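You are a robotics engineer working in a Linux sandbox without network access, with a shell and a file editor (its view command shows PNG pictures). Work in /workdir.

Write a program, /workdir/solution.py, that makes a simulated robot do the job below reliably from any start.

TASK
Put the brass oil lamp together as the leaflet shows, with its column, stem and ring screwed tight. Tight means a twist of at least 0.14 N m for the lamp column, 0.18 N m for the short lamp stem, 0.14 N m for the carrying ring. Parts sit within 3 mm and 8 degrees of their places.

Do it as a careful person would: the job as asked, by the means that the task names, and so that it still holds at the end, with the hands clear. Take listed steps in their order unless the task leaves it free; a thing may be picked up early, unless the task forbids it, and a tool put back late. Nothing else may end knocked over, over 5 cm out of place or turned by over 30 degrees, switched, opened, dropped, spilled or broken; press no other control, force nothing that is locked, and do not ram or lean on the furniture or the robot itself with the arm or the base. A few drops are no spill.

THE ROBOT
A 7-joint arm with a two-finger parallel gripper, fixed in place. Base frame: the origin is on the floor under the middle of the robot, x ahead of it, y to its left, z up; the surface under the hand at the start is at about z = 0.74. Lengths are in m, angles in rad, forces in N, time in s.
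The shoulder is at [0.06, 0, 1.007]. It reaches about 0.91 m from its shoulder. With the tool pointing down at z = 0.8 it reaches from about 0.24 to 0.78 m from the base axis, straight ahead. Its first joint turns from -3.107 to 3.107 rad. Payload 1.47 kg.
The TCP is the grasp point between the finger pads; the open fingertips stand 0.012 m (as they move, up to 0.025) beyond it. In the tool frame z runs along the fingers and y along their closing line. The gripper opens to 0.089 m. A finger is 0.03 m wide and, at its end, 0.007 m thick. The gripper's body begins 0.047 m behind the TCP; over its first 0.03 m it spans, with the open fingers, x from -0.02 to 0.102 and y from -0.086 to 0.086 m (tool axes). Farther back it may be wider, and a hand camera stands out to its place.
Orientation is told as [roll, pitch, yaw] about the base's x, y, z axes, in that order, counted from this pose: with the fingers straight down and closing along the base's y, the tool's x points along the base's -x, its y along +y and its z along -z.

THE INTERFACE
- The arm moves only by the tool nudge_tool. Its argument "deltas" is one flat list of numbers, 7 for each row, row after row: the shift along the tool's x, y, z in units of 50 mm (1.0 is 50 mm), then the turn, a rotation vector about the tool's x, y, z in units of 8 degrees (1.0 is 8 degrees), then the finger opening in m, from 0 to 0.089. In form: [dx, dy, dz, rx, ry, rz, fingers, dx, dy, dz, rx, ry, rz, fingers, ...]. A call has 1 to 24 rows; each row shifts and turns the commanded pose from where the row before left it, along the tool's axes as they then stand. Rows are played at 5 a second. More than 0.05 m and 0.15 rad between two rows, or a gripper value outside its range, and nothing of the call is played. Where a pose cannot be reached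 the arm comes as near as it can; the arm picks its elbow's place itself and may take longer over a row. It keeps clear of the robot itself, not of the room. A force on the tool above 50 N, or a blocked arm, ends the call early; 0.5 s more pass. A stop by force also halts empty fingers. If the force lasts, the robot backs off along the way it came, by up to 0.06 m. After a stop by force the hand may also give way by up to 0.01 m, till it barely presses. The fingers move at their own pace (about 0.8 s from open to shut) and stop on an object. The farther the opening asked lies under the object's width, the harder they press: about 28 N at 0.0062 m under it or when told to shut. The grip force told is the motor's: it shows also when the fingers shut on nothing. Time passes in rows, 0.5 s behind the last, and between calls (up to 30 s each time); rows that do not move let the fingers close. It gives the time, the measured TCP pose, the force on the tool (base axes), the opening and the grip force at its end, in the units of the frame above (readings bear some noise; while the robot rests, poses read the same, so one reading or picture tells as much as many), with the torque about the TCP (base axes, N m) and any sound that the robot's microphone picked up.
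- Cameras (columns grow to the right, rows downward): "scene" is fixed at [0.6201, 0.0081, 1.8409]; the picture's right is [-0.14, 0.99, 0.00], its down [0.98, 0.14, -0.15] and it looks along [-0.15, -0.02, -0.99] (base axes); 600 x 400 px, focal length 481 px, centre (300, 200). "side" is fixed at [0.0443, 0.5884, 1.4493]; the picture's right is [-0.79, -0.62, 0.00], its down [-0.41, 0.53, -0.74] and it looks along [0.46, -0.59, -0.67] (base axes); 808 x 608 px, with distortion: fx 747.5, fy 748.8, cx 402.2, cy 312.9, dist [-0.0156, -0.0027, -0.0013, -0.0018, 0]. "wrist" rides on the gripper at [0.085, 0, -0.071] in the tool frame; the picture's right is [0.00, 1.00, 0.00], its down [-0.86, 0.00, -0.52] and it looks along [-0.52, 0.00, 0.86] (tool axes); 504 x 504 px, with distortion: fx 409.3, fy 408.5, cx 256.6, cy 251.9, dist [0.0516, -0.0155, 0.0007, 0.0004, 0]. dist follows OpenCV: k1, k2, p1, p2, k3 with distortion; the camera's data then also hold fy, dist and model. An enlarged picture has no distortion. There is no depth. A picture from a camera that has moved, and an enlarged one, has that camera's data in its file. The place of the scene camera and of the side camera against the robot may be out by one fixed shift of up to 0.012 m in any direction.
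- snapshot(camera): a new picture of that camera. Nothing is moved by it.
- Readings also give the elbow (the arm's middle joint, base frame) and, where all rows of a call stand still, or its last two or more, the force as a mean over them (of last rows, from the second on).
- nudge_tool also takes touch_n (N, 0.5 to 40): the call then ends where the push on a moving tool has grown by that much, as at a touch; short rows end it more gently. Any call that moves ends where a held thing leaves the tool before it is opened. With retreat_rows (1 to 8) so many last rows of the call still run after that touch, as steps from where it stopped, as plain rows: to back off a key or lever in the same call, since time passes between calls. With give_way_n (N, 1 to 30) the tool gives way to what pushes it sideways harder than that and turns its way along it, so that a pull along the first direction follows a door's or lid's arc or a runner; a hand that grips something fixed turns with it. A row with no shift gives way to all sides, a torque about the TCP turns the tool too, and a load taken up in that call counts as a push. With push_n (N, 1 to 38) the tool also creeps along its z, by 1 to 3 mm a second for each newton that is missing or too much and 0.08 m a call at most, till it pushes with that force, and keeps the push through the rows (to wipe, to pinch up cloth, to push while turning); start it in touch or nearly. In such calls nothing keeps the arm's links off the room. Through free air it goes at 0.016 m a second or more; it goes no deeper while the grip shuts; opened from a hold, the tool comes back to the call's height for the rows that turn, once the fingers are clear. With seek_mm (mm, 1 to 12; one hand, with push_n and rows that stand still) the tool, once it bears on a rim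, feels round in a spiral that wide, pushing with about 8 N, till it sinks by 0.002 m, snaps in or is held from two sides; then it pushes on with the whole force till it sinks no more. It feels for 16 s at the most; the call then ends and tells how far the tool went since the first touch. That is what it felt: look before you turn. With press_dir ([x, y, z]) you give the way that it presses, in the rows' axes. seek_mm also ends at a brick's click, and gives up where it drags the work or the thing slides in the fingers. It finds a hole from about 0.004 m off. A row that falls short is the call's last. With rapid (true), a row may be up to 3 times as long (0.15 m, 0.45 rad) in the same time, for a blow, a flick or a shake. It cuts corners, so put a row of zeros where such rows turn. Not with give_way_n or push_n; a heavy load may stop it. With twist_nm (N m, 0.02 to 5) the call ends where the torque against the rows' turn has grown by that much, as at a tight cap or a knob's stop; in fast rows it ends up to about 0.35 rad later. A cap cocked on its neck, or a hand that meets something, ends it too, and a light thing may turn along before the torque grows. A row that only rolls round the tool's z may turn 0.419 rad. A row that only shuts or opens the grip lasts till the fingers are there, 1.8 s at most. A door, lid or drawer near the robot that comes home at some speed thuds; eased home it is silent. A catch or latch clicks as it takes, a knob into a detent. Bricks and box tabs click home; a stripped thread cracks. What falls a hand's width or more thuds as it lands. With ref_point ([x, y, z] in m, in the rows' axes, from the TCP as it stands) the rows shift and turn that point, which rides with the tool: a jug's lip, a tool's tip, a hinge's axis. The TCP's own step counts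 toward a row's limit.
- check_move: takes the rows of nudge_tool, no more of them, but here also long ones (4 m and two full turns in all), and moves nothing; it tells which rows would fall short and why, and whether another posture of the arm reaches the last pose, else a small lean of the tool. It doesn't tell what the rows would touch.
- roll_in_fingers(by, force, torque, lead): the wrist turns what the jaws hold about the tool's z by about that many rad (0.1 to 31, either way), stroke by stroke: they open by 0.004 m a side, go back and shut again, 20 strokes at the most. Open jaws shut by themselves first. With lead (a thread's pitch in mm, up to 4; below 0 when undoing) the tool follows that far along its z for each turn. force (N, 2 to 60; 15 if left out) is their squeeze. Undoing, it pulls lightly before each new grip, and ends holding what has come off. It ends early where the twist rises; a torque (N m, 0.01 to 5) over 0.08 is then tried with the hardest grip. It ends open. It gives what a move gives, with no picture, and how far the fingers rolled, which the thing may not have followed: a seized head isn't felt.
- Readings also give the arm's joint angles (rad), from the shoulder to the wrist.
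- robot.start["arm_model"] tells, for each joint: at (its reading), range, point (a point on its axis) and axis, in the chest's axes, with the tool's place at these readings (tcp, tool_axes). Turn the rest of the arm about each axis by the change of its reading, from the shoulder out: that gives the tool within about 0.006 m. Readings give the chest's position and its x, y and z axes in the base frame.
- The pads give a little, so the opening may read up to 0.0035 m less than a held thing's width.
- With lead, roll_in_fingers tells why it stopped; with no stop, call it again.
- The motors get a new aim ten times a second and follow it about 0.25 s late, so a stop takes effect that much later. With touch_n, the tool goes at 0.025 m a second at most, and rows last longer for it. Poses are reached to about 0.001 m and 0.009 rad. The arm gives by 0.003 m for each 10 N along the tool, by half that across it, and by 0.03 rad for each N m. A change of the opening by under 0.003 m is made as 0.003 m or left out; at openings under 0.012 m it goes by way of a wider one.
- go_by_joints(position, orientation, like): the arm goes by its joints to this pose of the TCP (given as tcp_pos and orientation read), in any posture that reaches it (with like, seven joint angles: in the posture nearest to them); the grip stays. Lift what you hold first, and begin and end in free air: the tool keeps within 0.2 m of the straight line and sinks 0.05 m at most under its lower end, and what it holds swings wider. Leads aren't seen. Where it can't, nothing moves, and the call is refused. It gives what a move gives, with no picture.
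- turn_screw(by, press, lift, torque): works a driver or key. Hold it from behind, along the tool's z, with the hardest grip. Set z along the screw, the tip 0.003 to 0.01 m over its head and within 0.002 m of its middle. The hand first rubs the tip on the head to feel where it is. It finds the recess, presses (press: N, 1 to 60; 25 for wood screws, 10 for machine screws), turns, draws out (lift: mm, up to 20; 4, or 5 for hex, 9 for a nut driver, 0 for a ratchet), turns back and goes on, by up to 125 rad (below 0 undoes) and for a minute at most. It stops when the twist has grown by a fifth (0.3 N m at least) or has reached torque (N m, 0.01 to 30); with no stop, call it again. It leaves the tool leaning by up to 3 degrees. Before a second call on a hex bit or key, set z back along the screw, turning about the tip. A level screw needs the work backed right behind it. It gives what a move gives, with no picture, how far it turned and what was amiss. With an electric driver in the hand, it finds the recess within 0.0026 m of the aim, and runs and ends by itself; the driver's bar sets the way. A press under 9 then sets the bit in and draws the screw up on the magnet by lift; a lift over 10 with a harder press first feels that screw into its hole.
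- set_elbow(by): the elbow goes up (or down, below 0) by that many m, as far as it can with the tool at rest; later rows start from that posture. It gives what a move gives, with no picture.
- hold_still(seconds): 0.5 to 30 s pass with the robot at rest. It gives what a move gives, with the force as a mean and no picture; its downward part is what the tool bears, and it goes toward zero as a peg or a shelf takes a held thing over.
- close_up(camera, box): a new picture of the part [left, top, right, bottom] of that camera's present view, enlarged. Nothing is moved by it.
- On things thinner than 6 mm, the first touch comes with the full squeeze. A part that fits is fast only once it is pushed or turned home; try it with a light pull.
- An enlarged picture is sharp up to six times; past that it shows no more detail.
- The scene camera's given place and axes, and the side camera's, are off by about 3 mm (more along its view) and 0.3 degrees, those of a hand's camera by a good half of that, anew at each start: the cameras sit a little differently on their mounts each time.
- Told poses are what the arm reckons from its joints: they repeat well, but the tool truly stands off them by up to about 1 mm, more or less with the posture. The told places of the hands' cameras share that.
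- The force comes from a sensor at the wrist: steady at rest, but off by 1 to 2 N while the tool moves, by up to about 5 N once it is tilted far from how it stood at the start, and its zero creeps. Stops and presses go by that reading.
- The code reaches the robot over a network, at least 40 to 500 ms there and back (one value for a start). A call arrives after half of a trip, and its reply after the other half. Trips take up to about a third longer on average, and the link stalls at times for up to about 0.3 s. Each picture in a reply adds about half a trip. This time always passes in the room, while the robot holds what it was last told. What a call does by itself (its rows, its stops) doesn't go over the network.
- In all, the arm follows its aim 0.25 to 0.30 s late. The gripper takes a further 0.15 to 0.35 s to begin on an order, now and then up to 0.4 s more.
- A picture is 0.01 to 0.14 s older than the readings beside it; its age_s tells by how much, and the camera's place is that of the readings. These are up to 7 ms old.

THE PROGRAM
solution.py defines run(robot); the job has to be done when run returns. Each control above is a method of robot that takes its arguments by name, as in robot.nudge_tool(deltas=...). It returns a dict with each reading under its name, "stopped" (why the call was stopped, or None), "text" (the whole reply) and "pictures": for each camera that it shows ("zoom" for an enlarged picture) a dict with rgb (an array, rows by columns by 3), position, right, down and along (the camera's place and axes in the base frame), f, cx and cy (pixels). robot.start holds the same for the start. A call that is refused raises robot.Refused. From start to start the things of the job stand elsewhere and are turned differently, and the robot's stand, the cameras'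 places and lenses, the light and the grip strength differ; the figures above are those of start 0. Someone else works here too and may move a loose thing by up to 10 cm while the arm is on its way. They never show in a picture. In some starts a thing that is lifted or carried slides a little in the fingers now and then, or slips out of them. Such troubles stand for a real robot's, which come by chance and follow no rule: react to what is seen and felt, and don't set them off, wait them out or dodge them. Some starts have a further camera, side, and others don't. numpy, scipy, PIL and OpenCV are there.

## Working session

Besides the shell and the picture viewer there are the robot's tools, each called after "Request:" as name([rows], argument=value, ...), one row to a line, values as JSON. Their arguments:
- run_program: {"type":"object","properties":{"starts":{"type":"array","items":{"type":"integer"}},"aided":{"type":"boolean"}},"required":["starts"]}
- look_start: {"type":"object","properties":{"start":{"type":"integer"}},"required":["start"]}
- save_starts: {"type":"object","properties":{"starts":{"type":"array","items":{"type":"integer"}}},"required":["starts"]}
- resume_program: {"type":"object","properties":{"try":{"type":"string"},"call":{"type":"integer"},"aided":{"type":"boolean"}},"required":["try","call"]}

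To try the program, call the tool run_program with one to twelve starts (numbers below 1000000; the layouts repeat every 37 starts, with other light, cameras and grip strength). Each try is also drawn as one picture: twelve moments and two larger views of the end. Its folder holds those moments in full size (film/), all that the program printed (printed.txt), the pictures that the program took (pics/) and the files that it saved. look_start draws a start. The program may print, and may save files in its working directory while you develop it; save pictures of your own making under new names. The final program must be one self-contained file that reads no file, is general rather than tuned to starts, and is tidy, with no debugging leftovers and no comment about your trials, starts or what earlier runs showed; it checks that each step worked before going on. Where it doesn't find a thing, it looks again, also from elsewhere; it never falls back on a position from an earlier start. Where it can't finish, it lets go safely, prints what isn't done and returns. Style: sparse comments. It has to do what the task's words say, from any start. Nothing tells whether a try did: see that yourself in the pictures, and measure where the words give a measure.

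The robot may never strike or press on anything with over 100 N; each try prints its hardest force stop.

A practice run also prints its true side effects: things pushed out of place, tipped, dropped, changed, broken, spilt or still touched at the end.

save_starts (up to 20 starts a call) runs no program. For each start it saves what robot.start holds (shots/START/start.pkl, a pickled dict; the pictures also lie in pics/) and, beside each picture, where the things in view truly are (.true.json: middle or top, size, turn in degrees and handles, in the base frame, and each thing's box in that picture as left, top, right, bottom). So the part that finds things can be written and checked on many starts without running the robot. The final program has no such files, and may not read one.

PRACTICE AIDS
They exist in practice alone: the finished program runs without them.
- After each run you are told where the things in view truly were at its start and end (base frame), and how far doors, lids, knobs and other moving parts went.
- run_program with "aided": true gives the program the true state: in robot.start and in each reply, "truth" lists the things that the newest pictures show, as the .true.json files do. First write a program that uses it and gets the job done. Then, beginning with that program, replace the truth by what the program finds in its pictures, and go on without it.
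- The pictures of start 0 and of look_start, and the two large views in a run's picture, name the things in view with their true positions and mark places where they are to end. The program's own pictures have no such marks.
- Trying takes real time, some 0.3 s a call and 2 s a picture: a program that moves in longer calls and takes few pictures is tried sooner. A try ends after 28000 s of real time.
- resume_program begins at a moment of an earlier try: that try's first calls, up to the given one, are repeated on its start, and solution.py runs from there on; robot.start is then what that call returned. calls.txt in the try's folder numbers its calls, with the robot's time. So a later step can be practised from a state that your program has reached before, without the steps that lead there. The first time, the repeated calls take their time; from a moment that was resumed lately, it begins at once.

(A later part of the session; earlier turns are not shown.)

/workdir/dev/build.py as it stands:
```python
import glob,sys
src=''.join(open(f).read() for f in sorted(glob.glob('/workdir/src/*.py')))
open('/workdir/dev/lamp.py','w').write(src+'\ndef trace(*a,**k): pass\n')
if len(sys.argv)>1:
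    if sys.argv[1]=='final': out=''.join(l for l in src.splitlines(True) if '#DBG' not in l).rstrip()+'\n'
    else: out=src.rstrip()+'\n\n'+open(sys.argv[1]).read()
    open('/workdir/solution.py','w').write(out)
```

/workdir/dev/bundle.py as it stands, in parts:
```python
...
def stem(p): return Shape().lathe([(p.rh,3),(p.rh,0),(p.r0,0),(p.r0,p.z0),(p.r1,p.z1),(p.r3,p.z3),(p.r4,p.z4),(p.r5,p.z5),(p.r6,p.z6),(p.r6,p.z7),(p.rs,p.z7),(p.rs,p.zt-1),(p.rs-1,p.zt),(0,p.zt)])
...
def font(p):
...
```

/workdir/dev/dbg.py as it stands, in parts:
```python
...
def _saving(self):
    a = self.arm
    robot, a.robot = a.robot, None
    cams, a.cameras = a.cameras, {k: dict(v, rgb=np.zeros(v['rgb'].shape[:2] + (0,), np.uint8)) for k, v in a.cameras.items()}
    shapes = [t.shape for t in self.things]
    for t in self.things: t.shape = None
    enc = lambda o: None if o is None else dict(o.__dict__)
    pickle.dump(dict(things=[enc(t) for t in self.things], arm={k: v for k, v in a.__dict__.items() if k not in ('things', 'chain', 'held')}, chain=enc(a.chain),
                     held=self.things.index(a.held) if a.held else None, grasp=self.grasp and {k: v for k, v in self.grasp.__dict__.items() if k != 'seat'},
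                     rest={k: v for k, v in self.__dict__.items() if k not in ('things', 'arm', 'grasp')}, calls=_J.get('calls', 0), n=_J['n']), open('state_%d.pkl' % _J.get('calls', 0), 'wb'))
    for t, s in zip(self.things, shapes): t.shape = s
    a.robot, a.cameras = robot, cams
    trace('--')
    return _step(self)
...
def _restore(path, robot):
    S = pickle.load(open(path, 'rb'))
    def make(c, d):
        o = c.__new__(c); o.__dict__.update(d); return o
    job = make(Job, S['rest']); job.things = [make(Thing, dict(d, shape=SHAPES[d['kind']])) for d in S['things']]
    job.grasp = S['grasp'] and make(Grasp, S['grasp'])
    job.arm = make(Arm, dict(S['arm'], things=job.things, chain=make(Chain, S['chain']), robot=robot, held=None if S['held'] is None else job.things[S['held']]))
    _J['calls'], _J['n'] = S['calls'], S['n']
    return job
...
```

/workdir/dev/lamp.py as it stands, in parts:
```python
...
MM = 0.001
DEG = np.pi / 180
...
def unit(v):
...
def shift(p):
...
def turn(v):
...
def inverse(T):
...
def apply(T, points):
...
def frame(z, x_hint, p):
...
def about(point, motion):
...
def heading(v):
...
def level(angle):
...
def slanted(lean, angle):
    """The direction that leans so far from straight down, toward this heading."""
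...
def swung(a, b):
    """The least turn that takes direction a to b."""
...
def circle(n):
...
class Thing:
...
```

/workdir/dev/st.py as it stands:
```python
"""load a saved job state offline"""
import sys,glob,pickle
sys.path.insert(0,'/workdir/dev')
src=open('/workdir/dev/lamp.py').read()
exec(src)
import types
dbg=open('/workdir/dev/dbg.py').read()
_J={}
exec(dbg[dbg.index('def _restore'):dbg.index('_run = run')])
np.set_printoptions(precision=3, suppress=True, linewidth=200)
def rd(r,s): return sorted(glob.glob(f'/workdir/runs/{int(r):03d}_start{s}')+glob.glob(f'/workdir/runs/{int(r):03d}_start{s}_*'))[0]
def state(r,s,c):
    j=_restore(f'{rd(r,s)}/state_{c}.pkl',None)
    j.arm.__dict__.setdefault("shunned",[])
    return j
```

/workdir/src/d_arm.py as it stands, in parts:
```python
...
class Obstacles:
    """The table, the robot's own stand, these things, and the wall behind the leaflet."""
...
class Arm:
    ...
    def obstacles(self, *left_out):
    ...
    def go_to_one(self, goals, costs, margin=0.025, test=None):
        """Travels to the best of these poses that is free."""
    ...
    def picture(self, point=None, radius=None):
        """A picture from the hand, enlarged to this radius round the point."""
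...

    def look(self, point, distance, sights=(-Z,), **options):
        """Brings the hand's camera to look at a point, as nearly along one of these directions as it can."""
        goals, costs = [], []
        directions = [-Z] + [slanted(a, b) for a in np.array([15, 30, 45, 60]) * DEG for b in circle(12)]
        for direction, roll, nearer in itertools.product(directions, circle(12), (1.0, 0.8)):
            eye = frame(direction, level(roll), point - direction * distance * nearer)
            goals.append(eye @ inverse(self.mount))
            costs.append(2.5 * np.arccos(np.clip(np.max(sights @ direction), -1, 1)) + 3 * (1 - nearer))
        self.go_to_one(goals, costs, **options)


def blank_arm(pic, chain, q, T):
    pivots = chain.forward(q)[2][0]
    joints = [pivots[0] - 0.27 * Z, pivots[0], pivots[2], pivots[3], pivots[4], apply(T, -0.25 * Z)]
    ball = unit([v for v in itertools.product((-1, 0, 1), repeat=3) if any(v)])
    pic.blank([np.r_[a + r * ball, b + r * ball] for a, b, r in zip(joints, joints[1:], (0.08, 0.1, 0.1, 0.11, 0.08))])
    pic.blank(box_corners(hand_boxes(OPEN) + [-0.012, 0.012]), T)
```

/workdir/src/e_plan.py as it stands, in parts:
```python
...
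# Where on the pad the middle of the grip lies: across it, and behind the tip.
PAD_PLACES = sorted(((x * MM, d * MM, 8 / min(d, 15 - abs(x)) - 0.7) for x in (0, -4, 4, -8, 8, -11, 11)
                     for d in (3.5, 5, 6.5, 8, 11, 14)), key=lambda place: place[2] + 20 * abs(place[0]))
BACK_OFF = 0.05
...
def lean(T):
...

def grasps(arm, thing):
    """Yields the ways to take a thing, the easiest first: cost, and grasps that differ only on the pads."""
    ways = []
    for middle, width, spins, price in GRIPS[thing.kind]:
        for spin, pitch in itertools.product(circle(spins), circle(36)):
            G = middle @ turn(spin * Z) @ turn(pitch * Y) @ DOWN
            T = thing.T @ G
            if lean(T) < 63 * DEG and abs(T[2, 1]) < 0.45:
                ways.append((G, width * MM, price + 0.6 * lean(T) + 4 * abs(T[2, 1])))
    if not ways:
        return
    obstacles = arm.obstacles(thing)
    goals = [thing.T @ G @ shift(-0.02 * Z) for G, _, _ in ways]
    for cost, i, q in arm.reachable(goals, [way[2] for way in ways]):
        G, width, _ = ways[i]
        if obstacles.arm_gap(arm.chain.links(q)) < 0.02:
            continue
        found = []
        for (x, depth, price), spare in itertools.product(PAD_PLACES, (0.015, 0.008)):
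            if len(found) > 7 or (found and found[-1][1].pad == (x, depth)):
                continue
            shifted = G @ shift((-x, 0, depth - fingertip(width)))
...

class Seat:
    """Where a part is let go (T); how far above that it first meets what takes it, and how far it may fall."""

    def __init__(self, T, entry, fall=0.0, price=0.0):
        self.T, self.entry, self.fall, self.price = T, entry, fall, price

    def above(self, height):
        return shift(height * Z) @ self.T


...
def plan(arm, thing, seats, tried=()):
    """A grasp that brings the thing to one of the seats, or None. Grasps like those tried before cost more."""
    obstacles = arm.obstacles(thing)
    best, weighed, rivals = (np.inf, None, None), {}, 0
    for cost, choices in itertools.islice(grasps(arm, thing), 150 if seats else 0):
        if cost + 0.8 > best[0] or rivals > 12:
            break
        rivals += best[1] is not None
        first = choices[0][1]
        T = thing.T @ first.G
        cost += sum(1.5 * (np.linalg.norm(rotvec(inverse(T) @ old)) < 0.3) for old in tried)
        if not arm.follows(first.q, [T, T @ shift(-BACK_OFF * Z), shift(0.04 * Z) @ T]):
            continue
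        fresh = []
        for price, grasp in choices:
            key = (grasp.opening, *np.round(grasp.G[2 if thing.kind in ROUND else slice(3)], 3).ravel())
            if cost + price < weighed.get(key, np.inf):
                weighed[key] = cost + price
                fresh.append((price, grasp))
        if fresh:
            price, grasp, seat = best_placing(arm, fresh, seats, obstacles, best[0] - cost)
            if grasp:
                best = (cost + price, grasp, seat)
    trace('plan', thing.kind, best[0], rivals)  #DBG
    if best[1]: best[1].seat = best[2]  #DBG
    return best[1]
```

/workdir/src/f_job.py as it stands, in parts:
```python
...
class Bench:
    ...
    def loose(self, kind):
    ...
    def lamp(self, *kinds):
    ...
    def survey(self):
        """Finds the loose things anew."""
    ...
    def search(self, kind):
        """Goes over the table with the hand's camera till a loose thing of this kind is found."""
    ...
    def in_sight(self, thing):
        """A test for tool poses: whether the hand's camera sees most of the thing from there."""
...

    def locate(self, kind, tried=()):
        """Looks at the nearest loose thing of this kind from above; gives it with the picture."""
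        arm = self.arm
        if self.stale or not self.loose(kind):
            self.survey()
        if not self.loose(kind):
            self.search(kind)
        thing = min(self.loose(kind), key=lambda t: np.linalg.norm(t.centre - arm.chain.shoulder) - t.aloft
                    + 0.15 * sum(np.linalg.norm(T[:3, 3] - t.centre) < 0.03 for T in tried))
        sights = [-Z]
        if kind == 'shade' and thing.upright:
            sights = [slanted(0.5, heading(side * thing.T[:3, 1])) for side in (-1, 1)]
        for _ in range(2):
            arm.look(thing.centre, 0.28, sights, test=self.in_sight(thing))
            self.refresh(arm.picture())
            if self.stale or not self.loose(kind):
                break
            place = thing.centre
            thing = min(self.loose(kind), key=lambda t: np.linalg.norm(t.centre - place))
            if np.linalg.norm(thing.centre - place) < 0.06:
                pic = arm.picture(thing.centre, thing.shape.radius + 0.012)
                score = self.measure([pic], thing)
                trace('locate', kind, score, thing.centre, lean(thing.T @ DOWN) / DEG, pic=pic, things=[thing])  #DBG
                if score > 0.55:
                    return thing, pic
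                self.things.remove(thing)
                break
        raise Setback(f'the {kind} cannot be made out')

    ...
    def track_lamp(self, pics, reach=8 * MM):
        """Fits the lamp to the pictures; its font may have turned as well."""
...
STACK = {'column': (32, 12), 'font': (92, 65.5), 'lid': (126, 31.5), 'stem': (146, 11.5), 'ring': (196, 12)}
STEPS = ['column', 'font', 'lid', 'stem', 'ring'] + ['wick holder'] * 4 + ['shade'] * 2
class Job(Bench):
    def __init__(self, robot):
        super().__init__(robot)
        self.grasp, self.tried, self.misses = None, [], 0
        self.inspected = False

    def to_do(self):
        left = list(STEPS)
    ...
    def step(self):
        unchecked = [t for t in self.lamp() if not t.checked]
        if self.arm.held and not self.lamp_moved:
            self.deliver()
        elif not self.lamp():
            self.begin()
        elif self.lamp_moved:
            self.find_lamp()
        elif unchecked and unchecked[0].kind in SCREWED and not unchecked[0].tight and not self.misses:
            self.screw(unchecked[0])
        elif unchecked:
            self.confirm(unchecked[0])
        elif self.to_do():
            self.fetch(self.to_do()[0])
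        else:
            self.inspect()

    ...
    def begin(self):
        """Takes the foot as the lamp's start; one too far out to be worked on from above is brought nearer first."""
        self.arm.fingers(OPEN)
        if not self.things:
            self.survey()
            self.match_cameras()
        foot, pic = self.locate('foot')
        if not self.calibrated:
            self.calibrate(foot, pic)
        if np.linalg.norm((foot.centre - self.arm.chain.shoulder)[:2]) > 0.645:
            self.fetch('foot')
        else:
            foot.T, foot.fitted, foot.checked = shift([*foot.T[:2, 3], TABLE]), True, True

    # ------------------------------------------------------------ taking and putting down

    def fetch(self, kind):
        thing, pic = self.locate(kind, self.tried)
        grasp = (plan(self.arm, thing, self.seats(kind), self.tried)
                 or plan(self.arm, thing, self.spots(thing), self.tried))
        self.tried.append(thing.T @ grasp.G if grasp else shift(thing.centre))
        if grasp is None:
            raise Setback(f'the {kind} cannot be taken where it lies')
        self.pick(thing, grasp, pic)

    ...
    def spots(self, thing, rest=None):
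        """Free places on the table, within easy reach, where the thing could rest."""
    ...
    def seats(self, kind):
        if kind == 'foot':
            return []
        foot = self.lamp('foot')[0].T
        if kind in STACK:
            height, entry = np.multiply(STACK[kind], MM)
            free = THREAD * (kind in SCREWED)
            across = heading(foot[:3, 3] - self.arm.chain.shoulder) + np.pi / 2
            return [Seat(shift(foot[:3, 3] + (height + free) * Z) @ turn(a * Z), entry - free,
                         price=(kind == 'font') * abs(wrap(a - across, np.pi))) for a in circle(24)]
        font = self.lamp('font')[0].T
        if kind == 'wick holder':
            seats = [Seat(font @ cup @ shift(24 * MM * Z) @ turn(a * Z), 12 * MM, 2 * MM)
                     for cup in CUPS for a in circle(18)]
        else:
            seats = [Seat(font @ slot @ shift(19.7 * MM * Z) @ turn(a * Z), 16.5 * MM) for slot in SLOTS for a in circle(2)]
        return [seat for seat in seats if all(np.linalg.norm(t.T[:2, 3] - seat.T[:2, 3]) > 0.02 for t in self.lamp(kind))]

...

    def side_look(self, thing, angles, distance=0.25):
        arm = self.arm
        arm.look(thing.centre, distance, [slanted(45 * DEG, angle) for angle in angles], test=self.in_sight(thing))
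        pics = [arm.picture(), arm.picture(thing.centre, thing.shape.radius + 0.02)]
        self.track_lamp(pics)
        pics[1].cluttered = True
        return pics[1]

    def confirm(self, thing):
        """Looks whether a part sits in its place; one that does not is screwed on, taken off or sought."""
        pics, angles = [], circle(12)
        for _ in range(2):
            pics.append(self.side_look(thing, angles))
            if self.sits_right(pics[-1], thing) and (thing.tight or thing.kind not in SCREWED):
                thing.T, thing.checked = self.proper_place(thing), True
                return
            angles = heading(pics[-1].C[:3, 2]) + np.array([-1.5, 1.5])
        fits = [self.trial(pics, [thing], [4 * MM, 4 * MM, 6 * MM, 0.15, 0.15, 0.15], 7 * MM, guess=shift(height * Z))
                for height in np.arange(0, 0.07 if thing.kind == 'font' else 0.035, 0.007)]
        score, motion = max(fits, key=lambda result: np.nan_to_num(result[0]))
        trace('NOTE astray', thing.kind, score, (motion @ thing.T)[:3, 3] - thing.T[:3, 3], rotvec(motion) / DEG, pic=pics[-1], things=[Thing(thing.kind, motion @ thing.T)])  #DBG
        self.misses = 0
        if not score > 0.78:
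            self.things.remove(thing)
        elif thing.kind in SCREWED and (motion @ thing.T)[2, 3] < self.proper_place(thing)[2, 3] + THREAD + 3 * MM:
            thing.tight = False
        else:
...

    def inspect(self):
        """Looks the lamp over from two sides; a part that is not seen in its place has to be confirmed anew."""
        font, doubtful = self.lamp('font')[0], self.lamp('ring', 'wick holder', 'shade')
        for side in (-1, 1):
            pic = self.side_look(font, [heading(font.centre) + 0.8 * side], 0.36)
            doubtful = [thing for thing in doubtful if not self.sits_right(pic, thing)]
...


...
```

View /workdir/view/a.png

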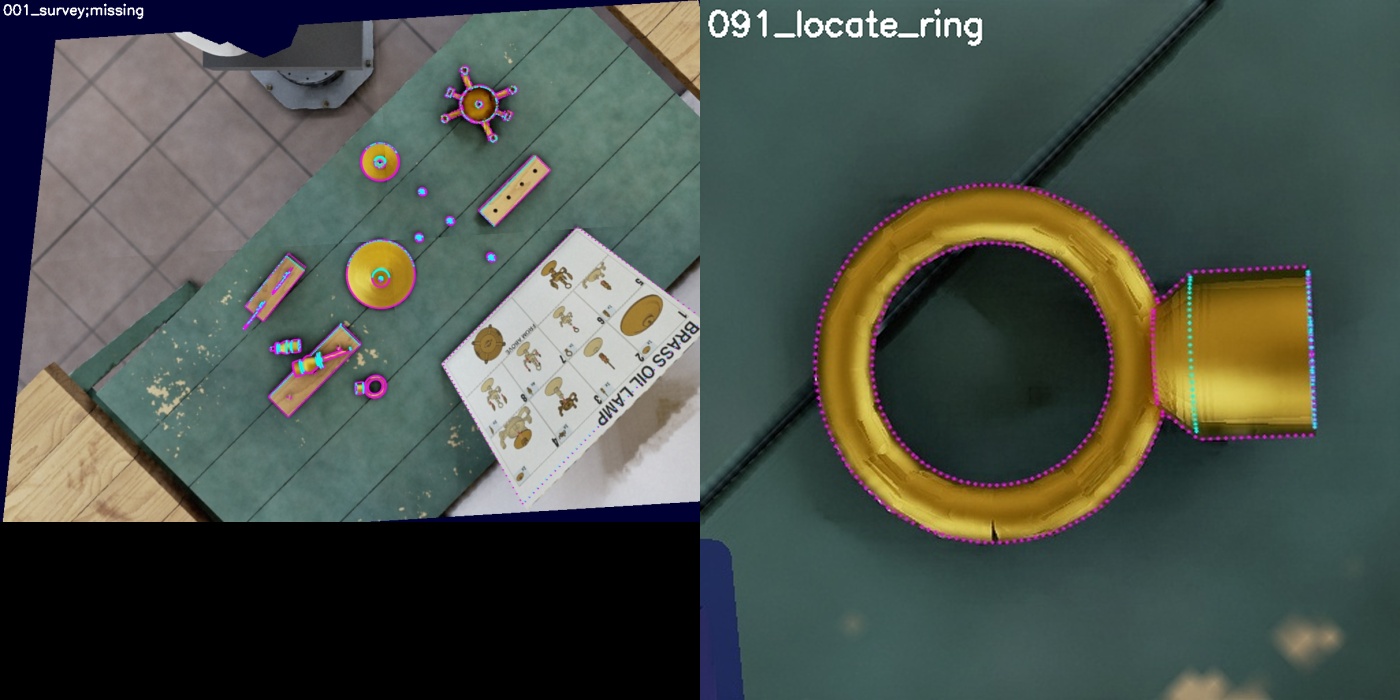

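```bash
cd /workdir && python3 - <<'E'
s=open('src/e_plan.py').read()
s=s.replace('''PAD_PLACES = sorted(((x * MM, d * MM, 8 / min(d, 15 - abs(x)) - 0.7) for x in (0, -4, 4, -8, 8, -11, 11)
                     for d in (3.5, 5, 6.5, 8, 11, 14)), key=lambda place: place[2] + 20 * abs(place[0]))''','''PAD_PLACES = [*itertools.product((0, -4, 4, -8, 8, -11, 11), (3.5, 5, 6.5, 8, 11, 14)), (-12.5, 2.5), (12.5, 2.5)]
PAD_PLACES = sorted(((x * MM, d * MM, 8 / min(d, 15 - abs(x)) - 0.7) for x, d in PAD_PLACES),
                    key=lambda place: place[2] + 20 * abs(place[0]))''')
s=s.replace('''                ways.append((G, width * MM, price + 0.6 * lean(T) + 4 * abs(T[2, 1])))
''','''                ways.append((G, width * MM, price + 0.6 * lean(T) + 4 * abs(T[2, 1])))
                if price > 1 and 0.04 < abs(T[2, 1]) < 0.2:
                    lower_pad = apply(T, -np.sign(T[2, 1]) * width / 2 * MM * Y)
                    levelled = about(lower_pad, swung(T[:3, 1], unit(T[:3, 1] * [1, 1, 0]))) @ T
                    ways.append((inverse(thing.T) @ levelled, width * MM, ways[-1][2] + 0.2))
''')
s=s.replace("def grasps(arm, thing):","def grasps(arm, thing, obstacles):").replace("    obstacles = arm.obstacles(thing)\n    goals = [thing.T @ G","    goals = [thing.T @ G").replace("itertools.islice(grasps(arm, thing), 150","itertools.islice(grasps(arm, thing, obstacles), 150")
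s=s.replace('''class Seat:''','''def grasp_cost(arm, thing, obstacles):
    return min([cost + min(price for price, _ in choices)
                for cost, choices in itertools.islice(grasps(arm, thing, obstacles), 6)], default=np.inf)


class Seat:''')
open('src/e_plan.py','w').write(s)

s=open('src/f_job.py').read()
old=s[s.index("    def locate(self, kind, tried=()):"):s.index("        sights = [-Z]")]
new='''    def locate(self, kind, preference=lambda thing: 0):
        """Looks at a loose thing of this kind from above; gives it with the picture."""
        arm = self.arm
        if self.stale or not self.loose(kind):
            self.survey()
        if not self.loose(kind):
            self.search(kind)
        thing = max(self.loose(kind), key=preference)
'''
s=s.replace(old,new)
s=s.replace('''        thing, pic = self.locate(kind, self.tried)
        grasp = (plan''','''        def ease(thing):
            failures = sum(np.linalg.norm(T[:3, 3] - thing.centre) < 0.03 for T in self.tried)
            return thing.aloft - np.linalg.norm(thing.centre - self.arm.chain.shoulder) - 0.15 * failures

        self.take(*self.locate(kind, ease))

    def take(self, thing, pic):
        kind = thing.kind
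        grasp = (plan''')
s=s.replace("            self.fetch('foot')\n","            self.take(foot, pic)\n")
s=s.replace('''        if kind == 'foot':
            return []
''','''        if not self.lamp() or kind != self.to_do()[0]:
            return []
''')
s=s.replace('''        elif self.to_do():
            self.fetch(self.to_do()[0])
''','''        elif self.to_vet():
            self.vet(self.to_vet()[0])
        elif self.to_do():
            self.fetch(self.to_do()[0])
''')
s=s.replace('''    # ------------------------------------------------------------ taking and putting down
''','''    def to_vet(self):
        early = len(self.lamp()) == 1
        return [t for t in self.things if early and t.kind in STEPS[1:] and t not in self.vetted]

    def vet(self, thing):
        """Moves a part away early if the finished lamp would be in the way of taking it."""
        foot = self.lamp('foot')[0].T[:3, 3]
        planned = [Thing(kind, shift(foot + height * MM * Z) @ turn((heading(foot) + np.pi / 2) * Z))
                   for kind, (height, _) in STACK.items()]

        def cost(part, more):
            return grasp_cost(self.arm, part, Obstacles([t for t in self.things if t is not part] + more))

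        self.vetted.append(thing)
        if cost(thing, planned) > 3:
            thing, pic = self.locate(thing.kind, lambda t: -np.linalg.norm(t.centre - thing.centre))
            trace('NOTE vet', thing.kind, thing.centre, cost(thing, planned), cost(thing, []))  #DBG
            if cost(thing, planned) > cost(thing, []) + 1:
                self.take(thing, pic)

    # ------------------------------------------------------------ taking and putting down
''')
s=s.replace("        self.inspected = False\n\n    def to_do","        self.vetted, self.inspected = [], False\n\n    def to_do")
old=s[s.index("    def side_look(self"):s.index("    def confirm(self")]
new='''    def side_look(self, thing, angles, distance=0.25, margin=0.02):
        arm = self.arm
        arm.look(thing.centre, distance, [slanted(45 * DEG, angle) for angle in angles], self.in_sight(thing))
        pics = [arm.picture(), arm.picture(thing.centre, thing.shape.radius + margin)]
        self.track_lamp(pics)
        pics[1].cluttered = True
        return pics[1]

'''
s=s.replace(old,new)
s=s.replace('''        font, doubtful = self.lamp('font')[0], self.lamp('ring', 'wick holder', 'shade')
        for side in (-1, 1):
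            pic = self.side_look(font, [heading(font.centre) + 0.8 * side], 0.36)''','''        stem, doubtful = self.lamp('stem')[0], self.lamp('ring', 'wick holder', 'shade')
        for side in (-1, 1):
            pic = self.side_look(stem, [heading(stem.centre) + 0.8 * side], 0.33, 0.11)''')
s=s.replace("arm.look(thing.centre, 0.28, sights, test=self.in_sight(thing))","arm.look(thing.centre, 0.28, sights, self.in_sight(thing))")
open('src/f_job.py','w').write(s)

s=open('src/d_arm.py').read()
old=s[s.index("    def look(self, point"):s.index("def blank_arm")]
new='''    def look(self, point, distance, sights=(-Z,), test=None):
        """Brings the hand's camera to look at a point, as nearly along one of these directions as it can."""
        goals, costs = [], []
        directions = [-Z] + [slanted(a, b) for a in np.array([15, 30, 45, 60]) * DEG for b in circle(12)]
        for direction, roll, nearer in itertools.product(directions, circle(12), (1.0, 0.8)):
            eye = frame(direction, level(roll), point - direction * distance * nearer)
            goals.append(eye @ inverse(self.mount))
            costs.append(2.5 * np.arccos(np.clip(np.max(sights @ direction), -1, 1)) + 3 * (1 - nearer))
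        try:
            self.go_to_one(goals, costs, test=test)
        except Setback:
            self.go_to_one(goals, costs, margin=0.015)


'''
s=s.replace(old,new)
open('src/d_arm.py','w').write(s)
s=open('dev/dbg.py').read()
s=s.replace("rest={k: v for k, v in self.__dict__.items() if k not in ('things', 'arm', 'grasp')}","vetted=[i for i, t in enumerate(self.things) if t in self.vetted], rest={k: v for k, v in self.__dict__.items() if k not in ('things', 'arm', 'grasp', 'vetted')}")
s=s.replace("    job.grasp = S['grasp'] and","    job.vetted = [job.things[i] for i in S.get('vetted', [])]\n    job.grasp = S['grasp'] and")
open('dev/dbg.py','w').write(s)
E
python3 dev/build.py dev/dbg.py; cd dev; cat > t7.py <<'E'
from st import *
import time
def trace(*a,**k): print('   ',*a)
j=state(26,4,393);a=j.arm
t=j.loose('ring')[0]
t0=time.time();g=plan(a,t,j.spots(t));print(g and (g.pad,g.width,lean(t.T@g.G)/DEG,g.q),time.time()-t0)
for r,s,c in ((26,4,35),(26,5,53),(26,18,34),(24,1,35),(24,2,35),(24,3,35)):
    try: j=state(r,s,c)
    except Exception as e: print(e,sorted(int(f.split('_')[-1][:-4]) for f in glob.glob(rd(r,s)+'/state_*'))[:5]);continue
    foot=j.lamp('foot')[0].T[:3,3]
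    planned = [Thing(kind, shift(foot + height * MM * Z) @ turn((heading(foot) + np.pi / 2) * Z)) for kind, (height, _) in STACK.items()]
    t0=time.time()
    cost=lambda p,more: round(grasp_cost(j.arm,p,Obstacles([t for t in j.things if t is not p]+more)),1)
    print(s,[(t.kind[:5],float(cost(t,planned)),float(cost(t,[]))) for t in j.to_vet()],round(time.time()-t0,1))
E
python3 t7.py
```

```text
((-0.0125, 0.0025), 0.0475, np.float64(54.96504925342372), array([ 0.019,  1.486,  0.411,  0.583,  0.681,  0.738, -1.584])) 0.12700271606445312
4 [('shade', 0.5, 0.5), ('shade', 0.5, 0.5), ('font', 0.2, 0.2), ('lid', 0.5, 0.5), ('stem', 1.8, 1.8), ('ring', 8.0, 8.0), ('wick ', -0.0, -0.0), ('wick ', 0.2, 0.2), ('wick ', 0.4, -0.1), ('wick ', -0.1, -0.1)] 5.2
[Errno 2] No such file or directory: '/workdir/runs/026_start5/state_53.pkl' [0, 46, 51, 55, 67]
18 [('shade', 0.6, 0.6), ('shade', 0.5, 0.5), ('font', 0.0, 0.0), ('lid', 0.4, 0.4), ('ring', 1.4, 1.4), ('stem', 1.9, 1.9), ('wick ', -0.0, -0.0), ('wick ', 0.3, 0.3), ('wick ', -0.1, -0.1), ('wick ', 0.0, 0.0)] 2.9
1 [('shade', 0.5, 0.5), ('shade', 0.5, 0.5), ('font', 0.5, 0.5), ('lid', 0.7, 0.7), ('stem', 6.5, 6.5), ('ring', 1.4, 1.4), ('wick ', 0.3, 0.3), ('wick ', -0.0, -0.1), ('wick ', 0.0, 0.0), ('wick ', -0.0, -0.0)] 4.0
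2 [('shade', 0.5, 0.5), ('shade', 0.6, 0.6), ('font', 0.2, 0.2), ('lid', 0.4, 0.4), ('ring', 1.4, 1.4), ('stem', 0.8, 0.6), ('wick ', -0.0, -0.0), ('wick ', 0.2, 0.2), ('wick ', -0.0, -0.0), ('wick ', -0.0, -0.0)] 3.5
3 [('shade', 0.5, 0.5), ('shade', 0.5, 0.5), ('font', -0.0, -0.0), ('lid', 0.7, 0.7), ('ring', inf, inf), ('stem', 4.7, 0.7), ('wick ', 1.4, 1.4), ('wick ', 0.7, 0.7), ('wick ', 0.0, 0.0), ('wick ', -0.0, -0.0)] 2.9
```

```bash
cd /workdir && ls && wc -l src/*.py && cat dev/resume.txt 2>/dev/null; cat dev/build.py; cat dev/dbg.py; cat dev/ev.sh dev/log.sh
```

```text
dev
pics
runs
shots
solution.py
src
start0
view
  343 src/a_geom.py
  172 src/b_vision.py
  144 src/c_find.py
  354 src/d_arm.py
  160 src/e_plan.py
  702 src/f_job.py
 1875 total
/workdir/runs/020_start0/state_58.pkl
import glob,sys
src=''.join(open(f).read() for f in sorted(glob.glob('/workdir/src/*.py')))
open('/workdir/dev/lamp.py','w').write(src+'\ndef trace(*a,**k): pass\n')
if len(sys.argv)>1:
    if sys.argv[1]=='final': out=''.join(l for l in src.splitlines(True) if '#DBG' not in l).rstrip()+'\n'
    else: out=src.rstrip()+'\n\n'+open(sys.argv[1]).read()
    open('/workdir/solution.py','w').write(out)
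import os, pickle, time
np.set_printoptions(precision=3, suppress=True, linewidth=200)
_J = {'n': 0, 'job': None}
def _fmt(x):
    if isinstance(x, (float, np.floating)): return '%.4g' % x
    if isinstance(x, (list, tuple)) and x and all(isinstance(v, (float, np.floating)) for v in x): return str(np.array(x))
    return str(x)
def trace(*a, pic=None, things=(), job=None):
    if job is not None:
        _J['job'] = job; return
    j = _J['job']
    if j is None: return
    tag = ''
    if pic is not None:
        _J['n'] += 1; tag = '#%d' % _J['n']
        os.makedirs('dbg', exist_ok=True)
        im = (255 * (pic.rgb[:, :, ::-1] / 255.) ** 0.8).astype(np.uint8)
        im[pic.seen == 0] = im[pic.seen == 0] // 2 + np.array([50, 0, 0], np.uint8)
        for t in things:
            c = edge_clues(pic, t, list(things) + [o for o in j.things if o.kind != t.kind or np.linalg.norm(o.centre - t.centre) > 0.02], 1.5 * MM)
            if c:
                for u, r in zip(pic.project(c[0]), c[2]):
                    cv2.circle(im, (int(u[0] * 8), int(u[1] * 8)), 6, (255, 0, 255) if r else (255, 255, 0), -1, cv2.LINE_AA, 3)
        cv2.imwrite('dbg/%03d_%s.jpg' % (_J['n'], '_'.join(str(x).replace(' ', '') for x in a[:2] if isinstance(x, str))), im)
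        if pic.tool is not None:
            pickle.dump(dict(jpg=cv2.imencode('.png', pic.rgb)[1], C=pic.C, f=pic.f, middle=pic.middle, seen=np.packbits(pic.seen), tool=pic.tool,
                             shown=[(t.kind, t.T) for t in things], all=[(t.kind, t.T, t.fitted) for t in j.things]), open('dbg/%03d.pkl' % _J['n'], 'wb'))
    print('%6.1f c%d' % (j.arm.reply['time_s'], _J.get('calls', 0)), ' '.join(_fmt(x) for x in a), tag, flush=True)
class _Counted:
    def __init__(s, r): s.__dict__['r'] = r
    def __getattr__(s, n):
        v = getattr(s.r, n)
        if n in ('start', 'Refused'): return v
        def call(**k):
            out = v(**k); _J['calls'] = _J.get('calls', 0) + 1; return out
        return call
_step = Job.step
def _saving(self):
    a = self.arm
    robot, a.robot = a.robot, None
    cams, a.cameras = a.cameras, {k: dict(v, rgb=np.zeros(v['rgb'].shape[:2] + (0,), np.uint8)) for k, v in a.cameras.items()}
    shapes = [t.shape for t in self.things]
    for t in self.things: t.shape = None
    enc = lambda o: None if o is None else dict(o.__dict__)
    pickle.dump(dict(things=[enc(t) for t in self.things], arm={k: v for k, v in a.__dict__.items() if k not in ('things', 'chain', 'held')}, chain=enc(a.chain),
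                     held=self.things.index(a.held) if a.held else None, grasp=self.grasp and {k: v for k, v in self.grasp.__dict__.items() if k != 'seat'},
                     vetted=[i for i, t in enumerate(self.things) if t in self.vetted], rest={k: v for k, v in self.__dict__.items() if k not in ('things', 'arm', 'grasp', 'vetted')}, calls=_J.get('calls', 0), n=_J['n']), open('state_%d.pkl' % _J.get('calls', 0), 'wb'))
    for t, s in zip(self.things, shapes): t.shape = s
    a.robot, a.cameras = robot, cams
    trace('--')
    return _step(self)
Job.step = _saving
def _restore(path, robot):
    S = pickle.load(open(path, 'rb'))
    def make(c, d):
        o = c.__new__(c); o.__dict__.update(d); return o
    job = make(Job, S['rest']); job.things = [make(Thing, dict(d, shape=SHAPES[d['kind']])) for d in S['things']]
    job.vetted = [job.things[i] for i in S.get('vetted', [])]
    job.grasp = S['grasp'] and make(Grasp, S['grasp'])
    job.arm = make(Arm, dict(S['arm'], things=job.things, chain=make(Chain, S['chain']), robot=robot, held=None if S['held'] is None else job.things[S['held']]))
    _J['calls'], _J['n'] = S['calls'], S['n']
    return job
_run = run
def run(robot):
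    robot = _Counted(robot)
    if robot.start['time_s'] < 0.5: return _run(robot)
    job = _restore(open('/workdir/dev/resume.txt').read().strip(), robot)
    trace(job=job)
    job.__dict__.setdefault('inspected', False); job.arm.__dict__.setdefault('shunned', [])
    if os.path.exists('/workdir/dev/hook.py'): exec(open('/workdir/dev/hook.py').read())
    _t0 = job.arm.reply['time_s']
    print(job.work())
#!/bin/bash
# events of a run: ev.sh RUN
for d in /workdir/runs/$(printf %03d $1)_*; do echo "== $d"; 
awk '/SETBACK|DROP|SOUND|SEEK|doubtful|survey|lens|put down|Not done|Error|Traceback|NOTE/ {print; next} / hold /{ if ($0 ~ /hold wick/) {a=$6;b=$7} else {a=$5;b=$6}; if (a!=b || a<0.85) print; next} / twist / { if ($4<0.9 && $4>0) print }' $d/printed.txt | sed 's/  */ /g; s/\[ /[/g; s/ \]/]/g' | cut -c1-${2:-190}; done
#!/bin/bash
# usage: log.sh run start [from-time] [to-time]
d=$(ls -d /workdir/runs/$(printf %03d $1)_start$2* | head -1); awk -v a=${3:-0} -v b=${4:-1e9} '($1+0>=a && $1+0<=b) || $1+0==0' $d/printed.txt | grep -v -- ' -- $' | grep -v 'stopped: stopped in row .*\(force on the tool changed\|torque grew\)' | sed 's/  */ /g; s/\[ /[/g; s/ \]/]/g' | cut -c1-200
```

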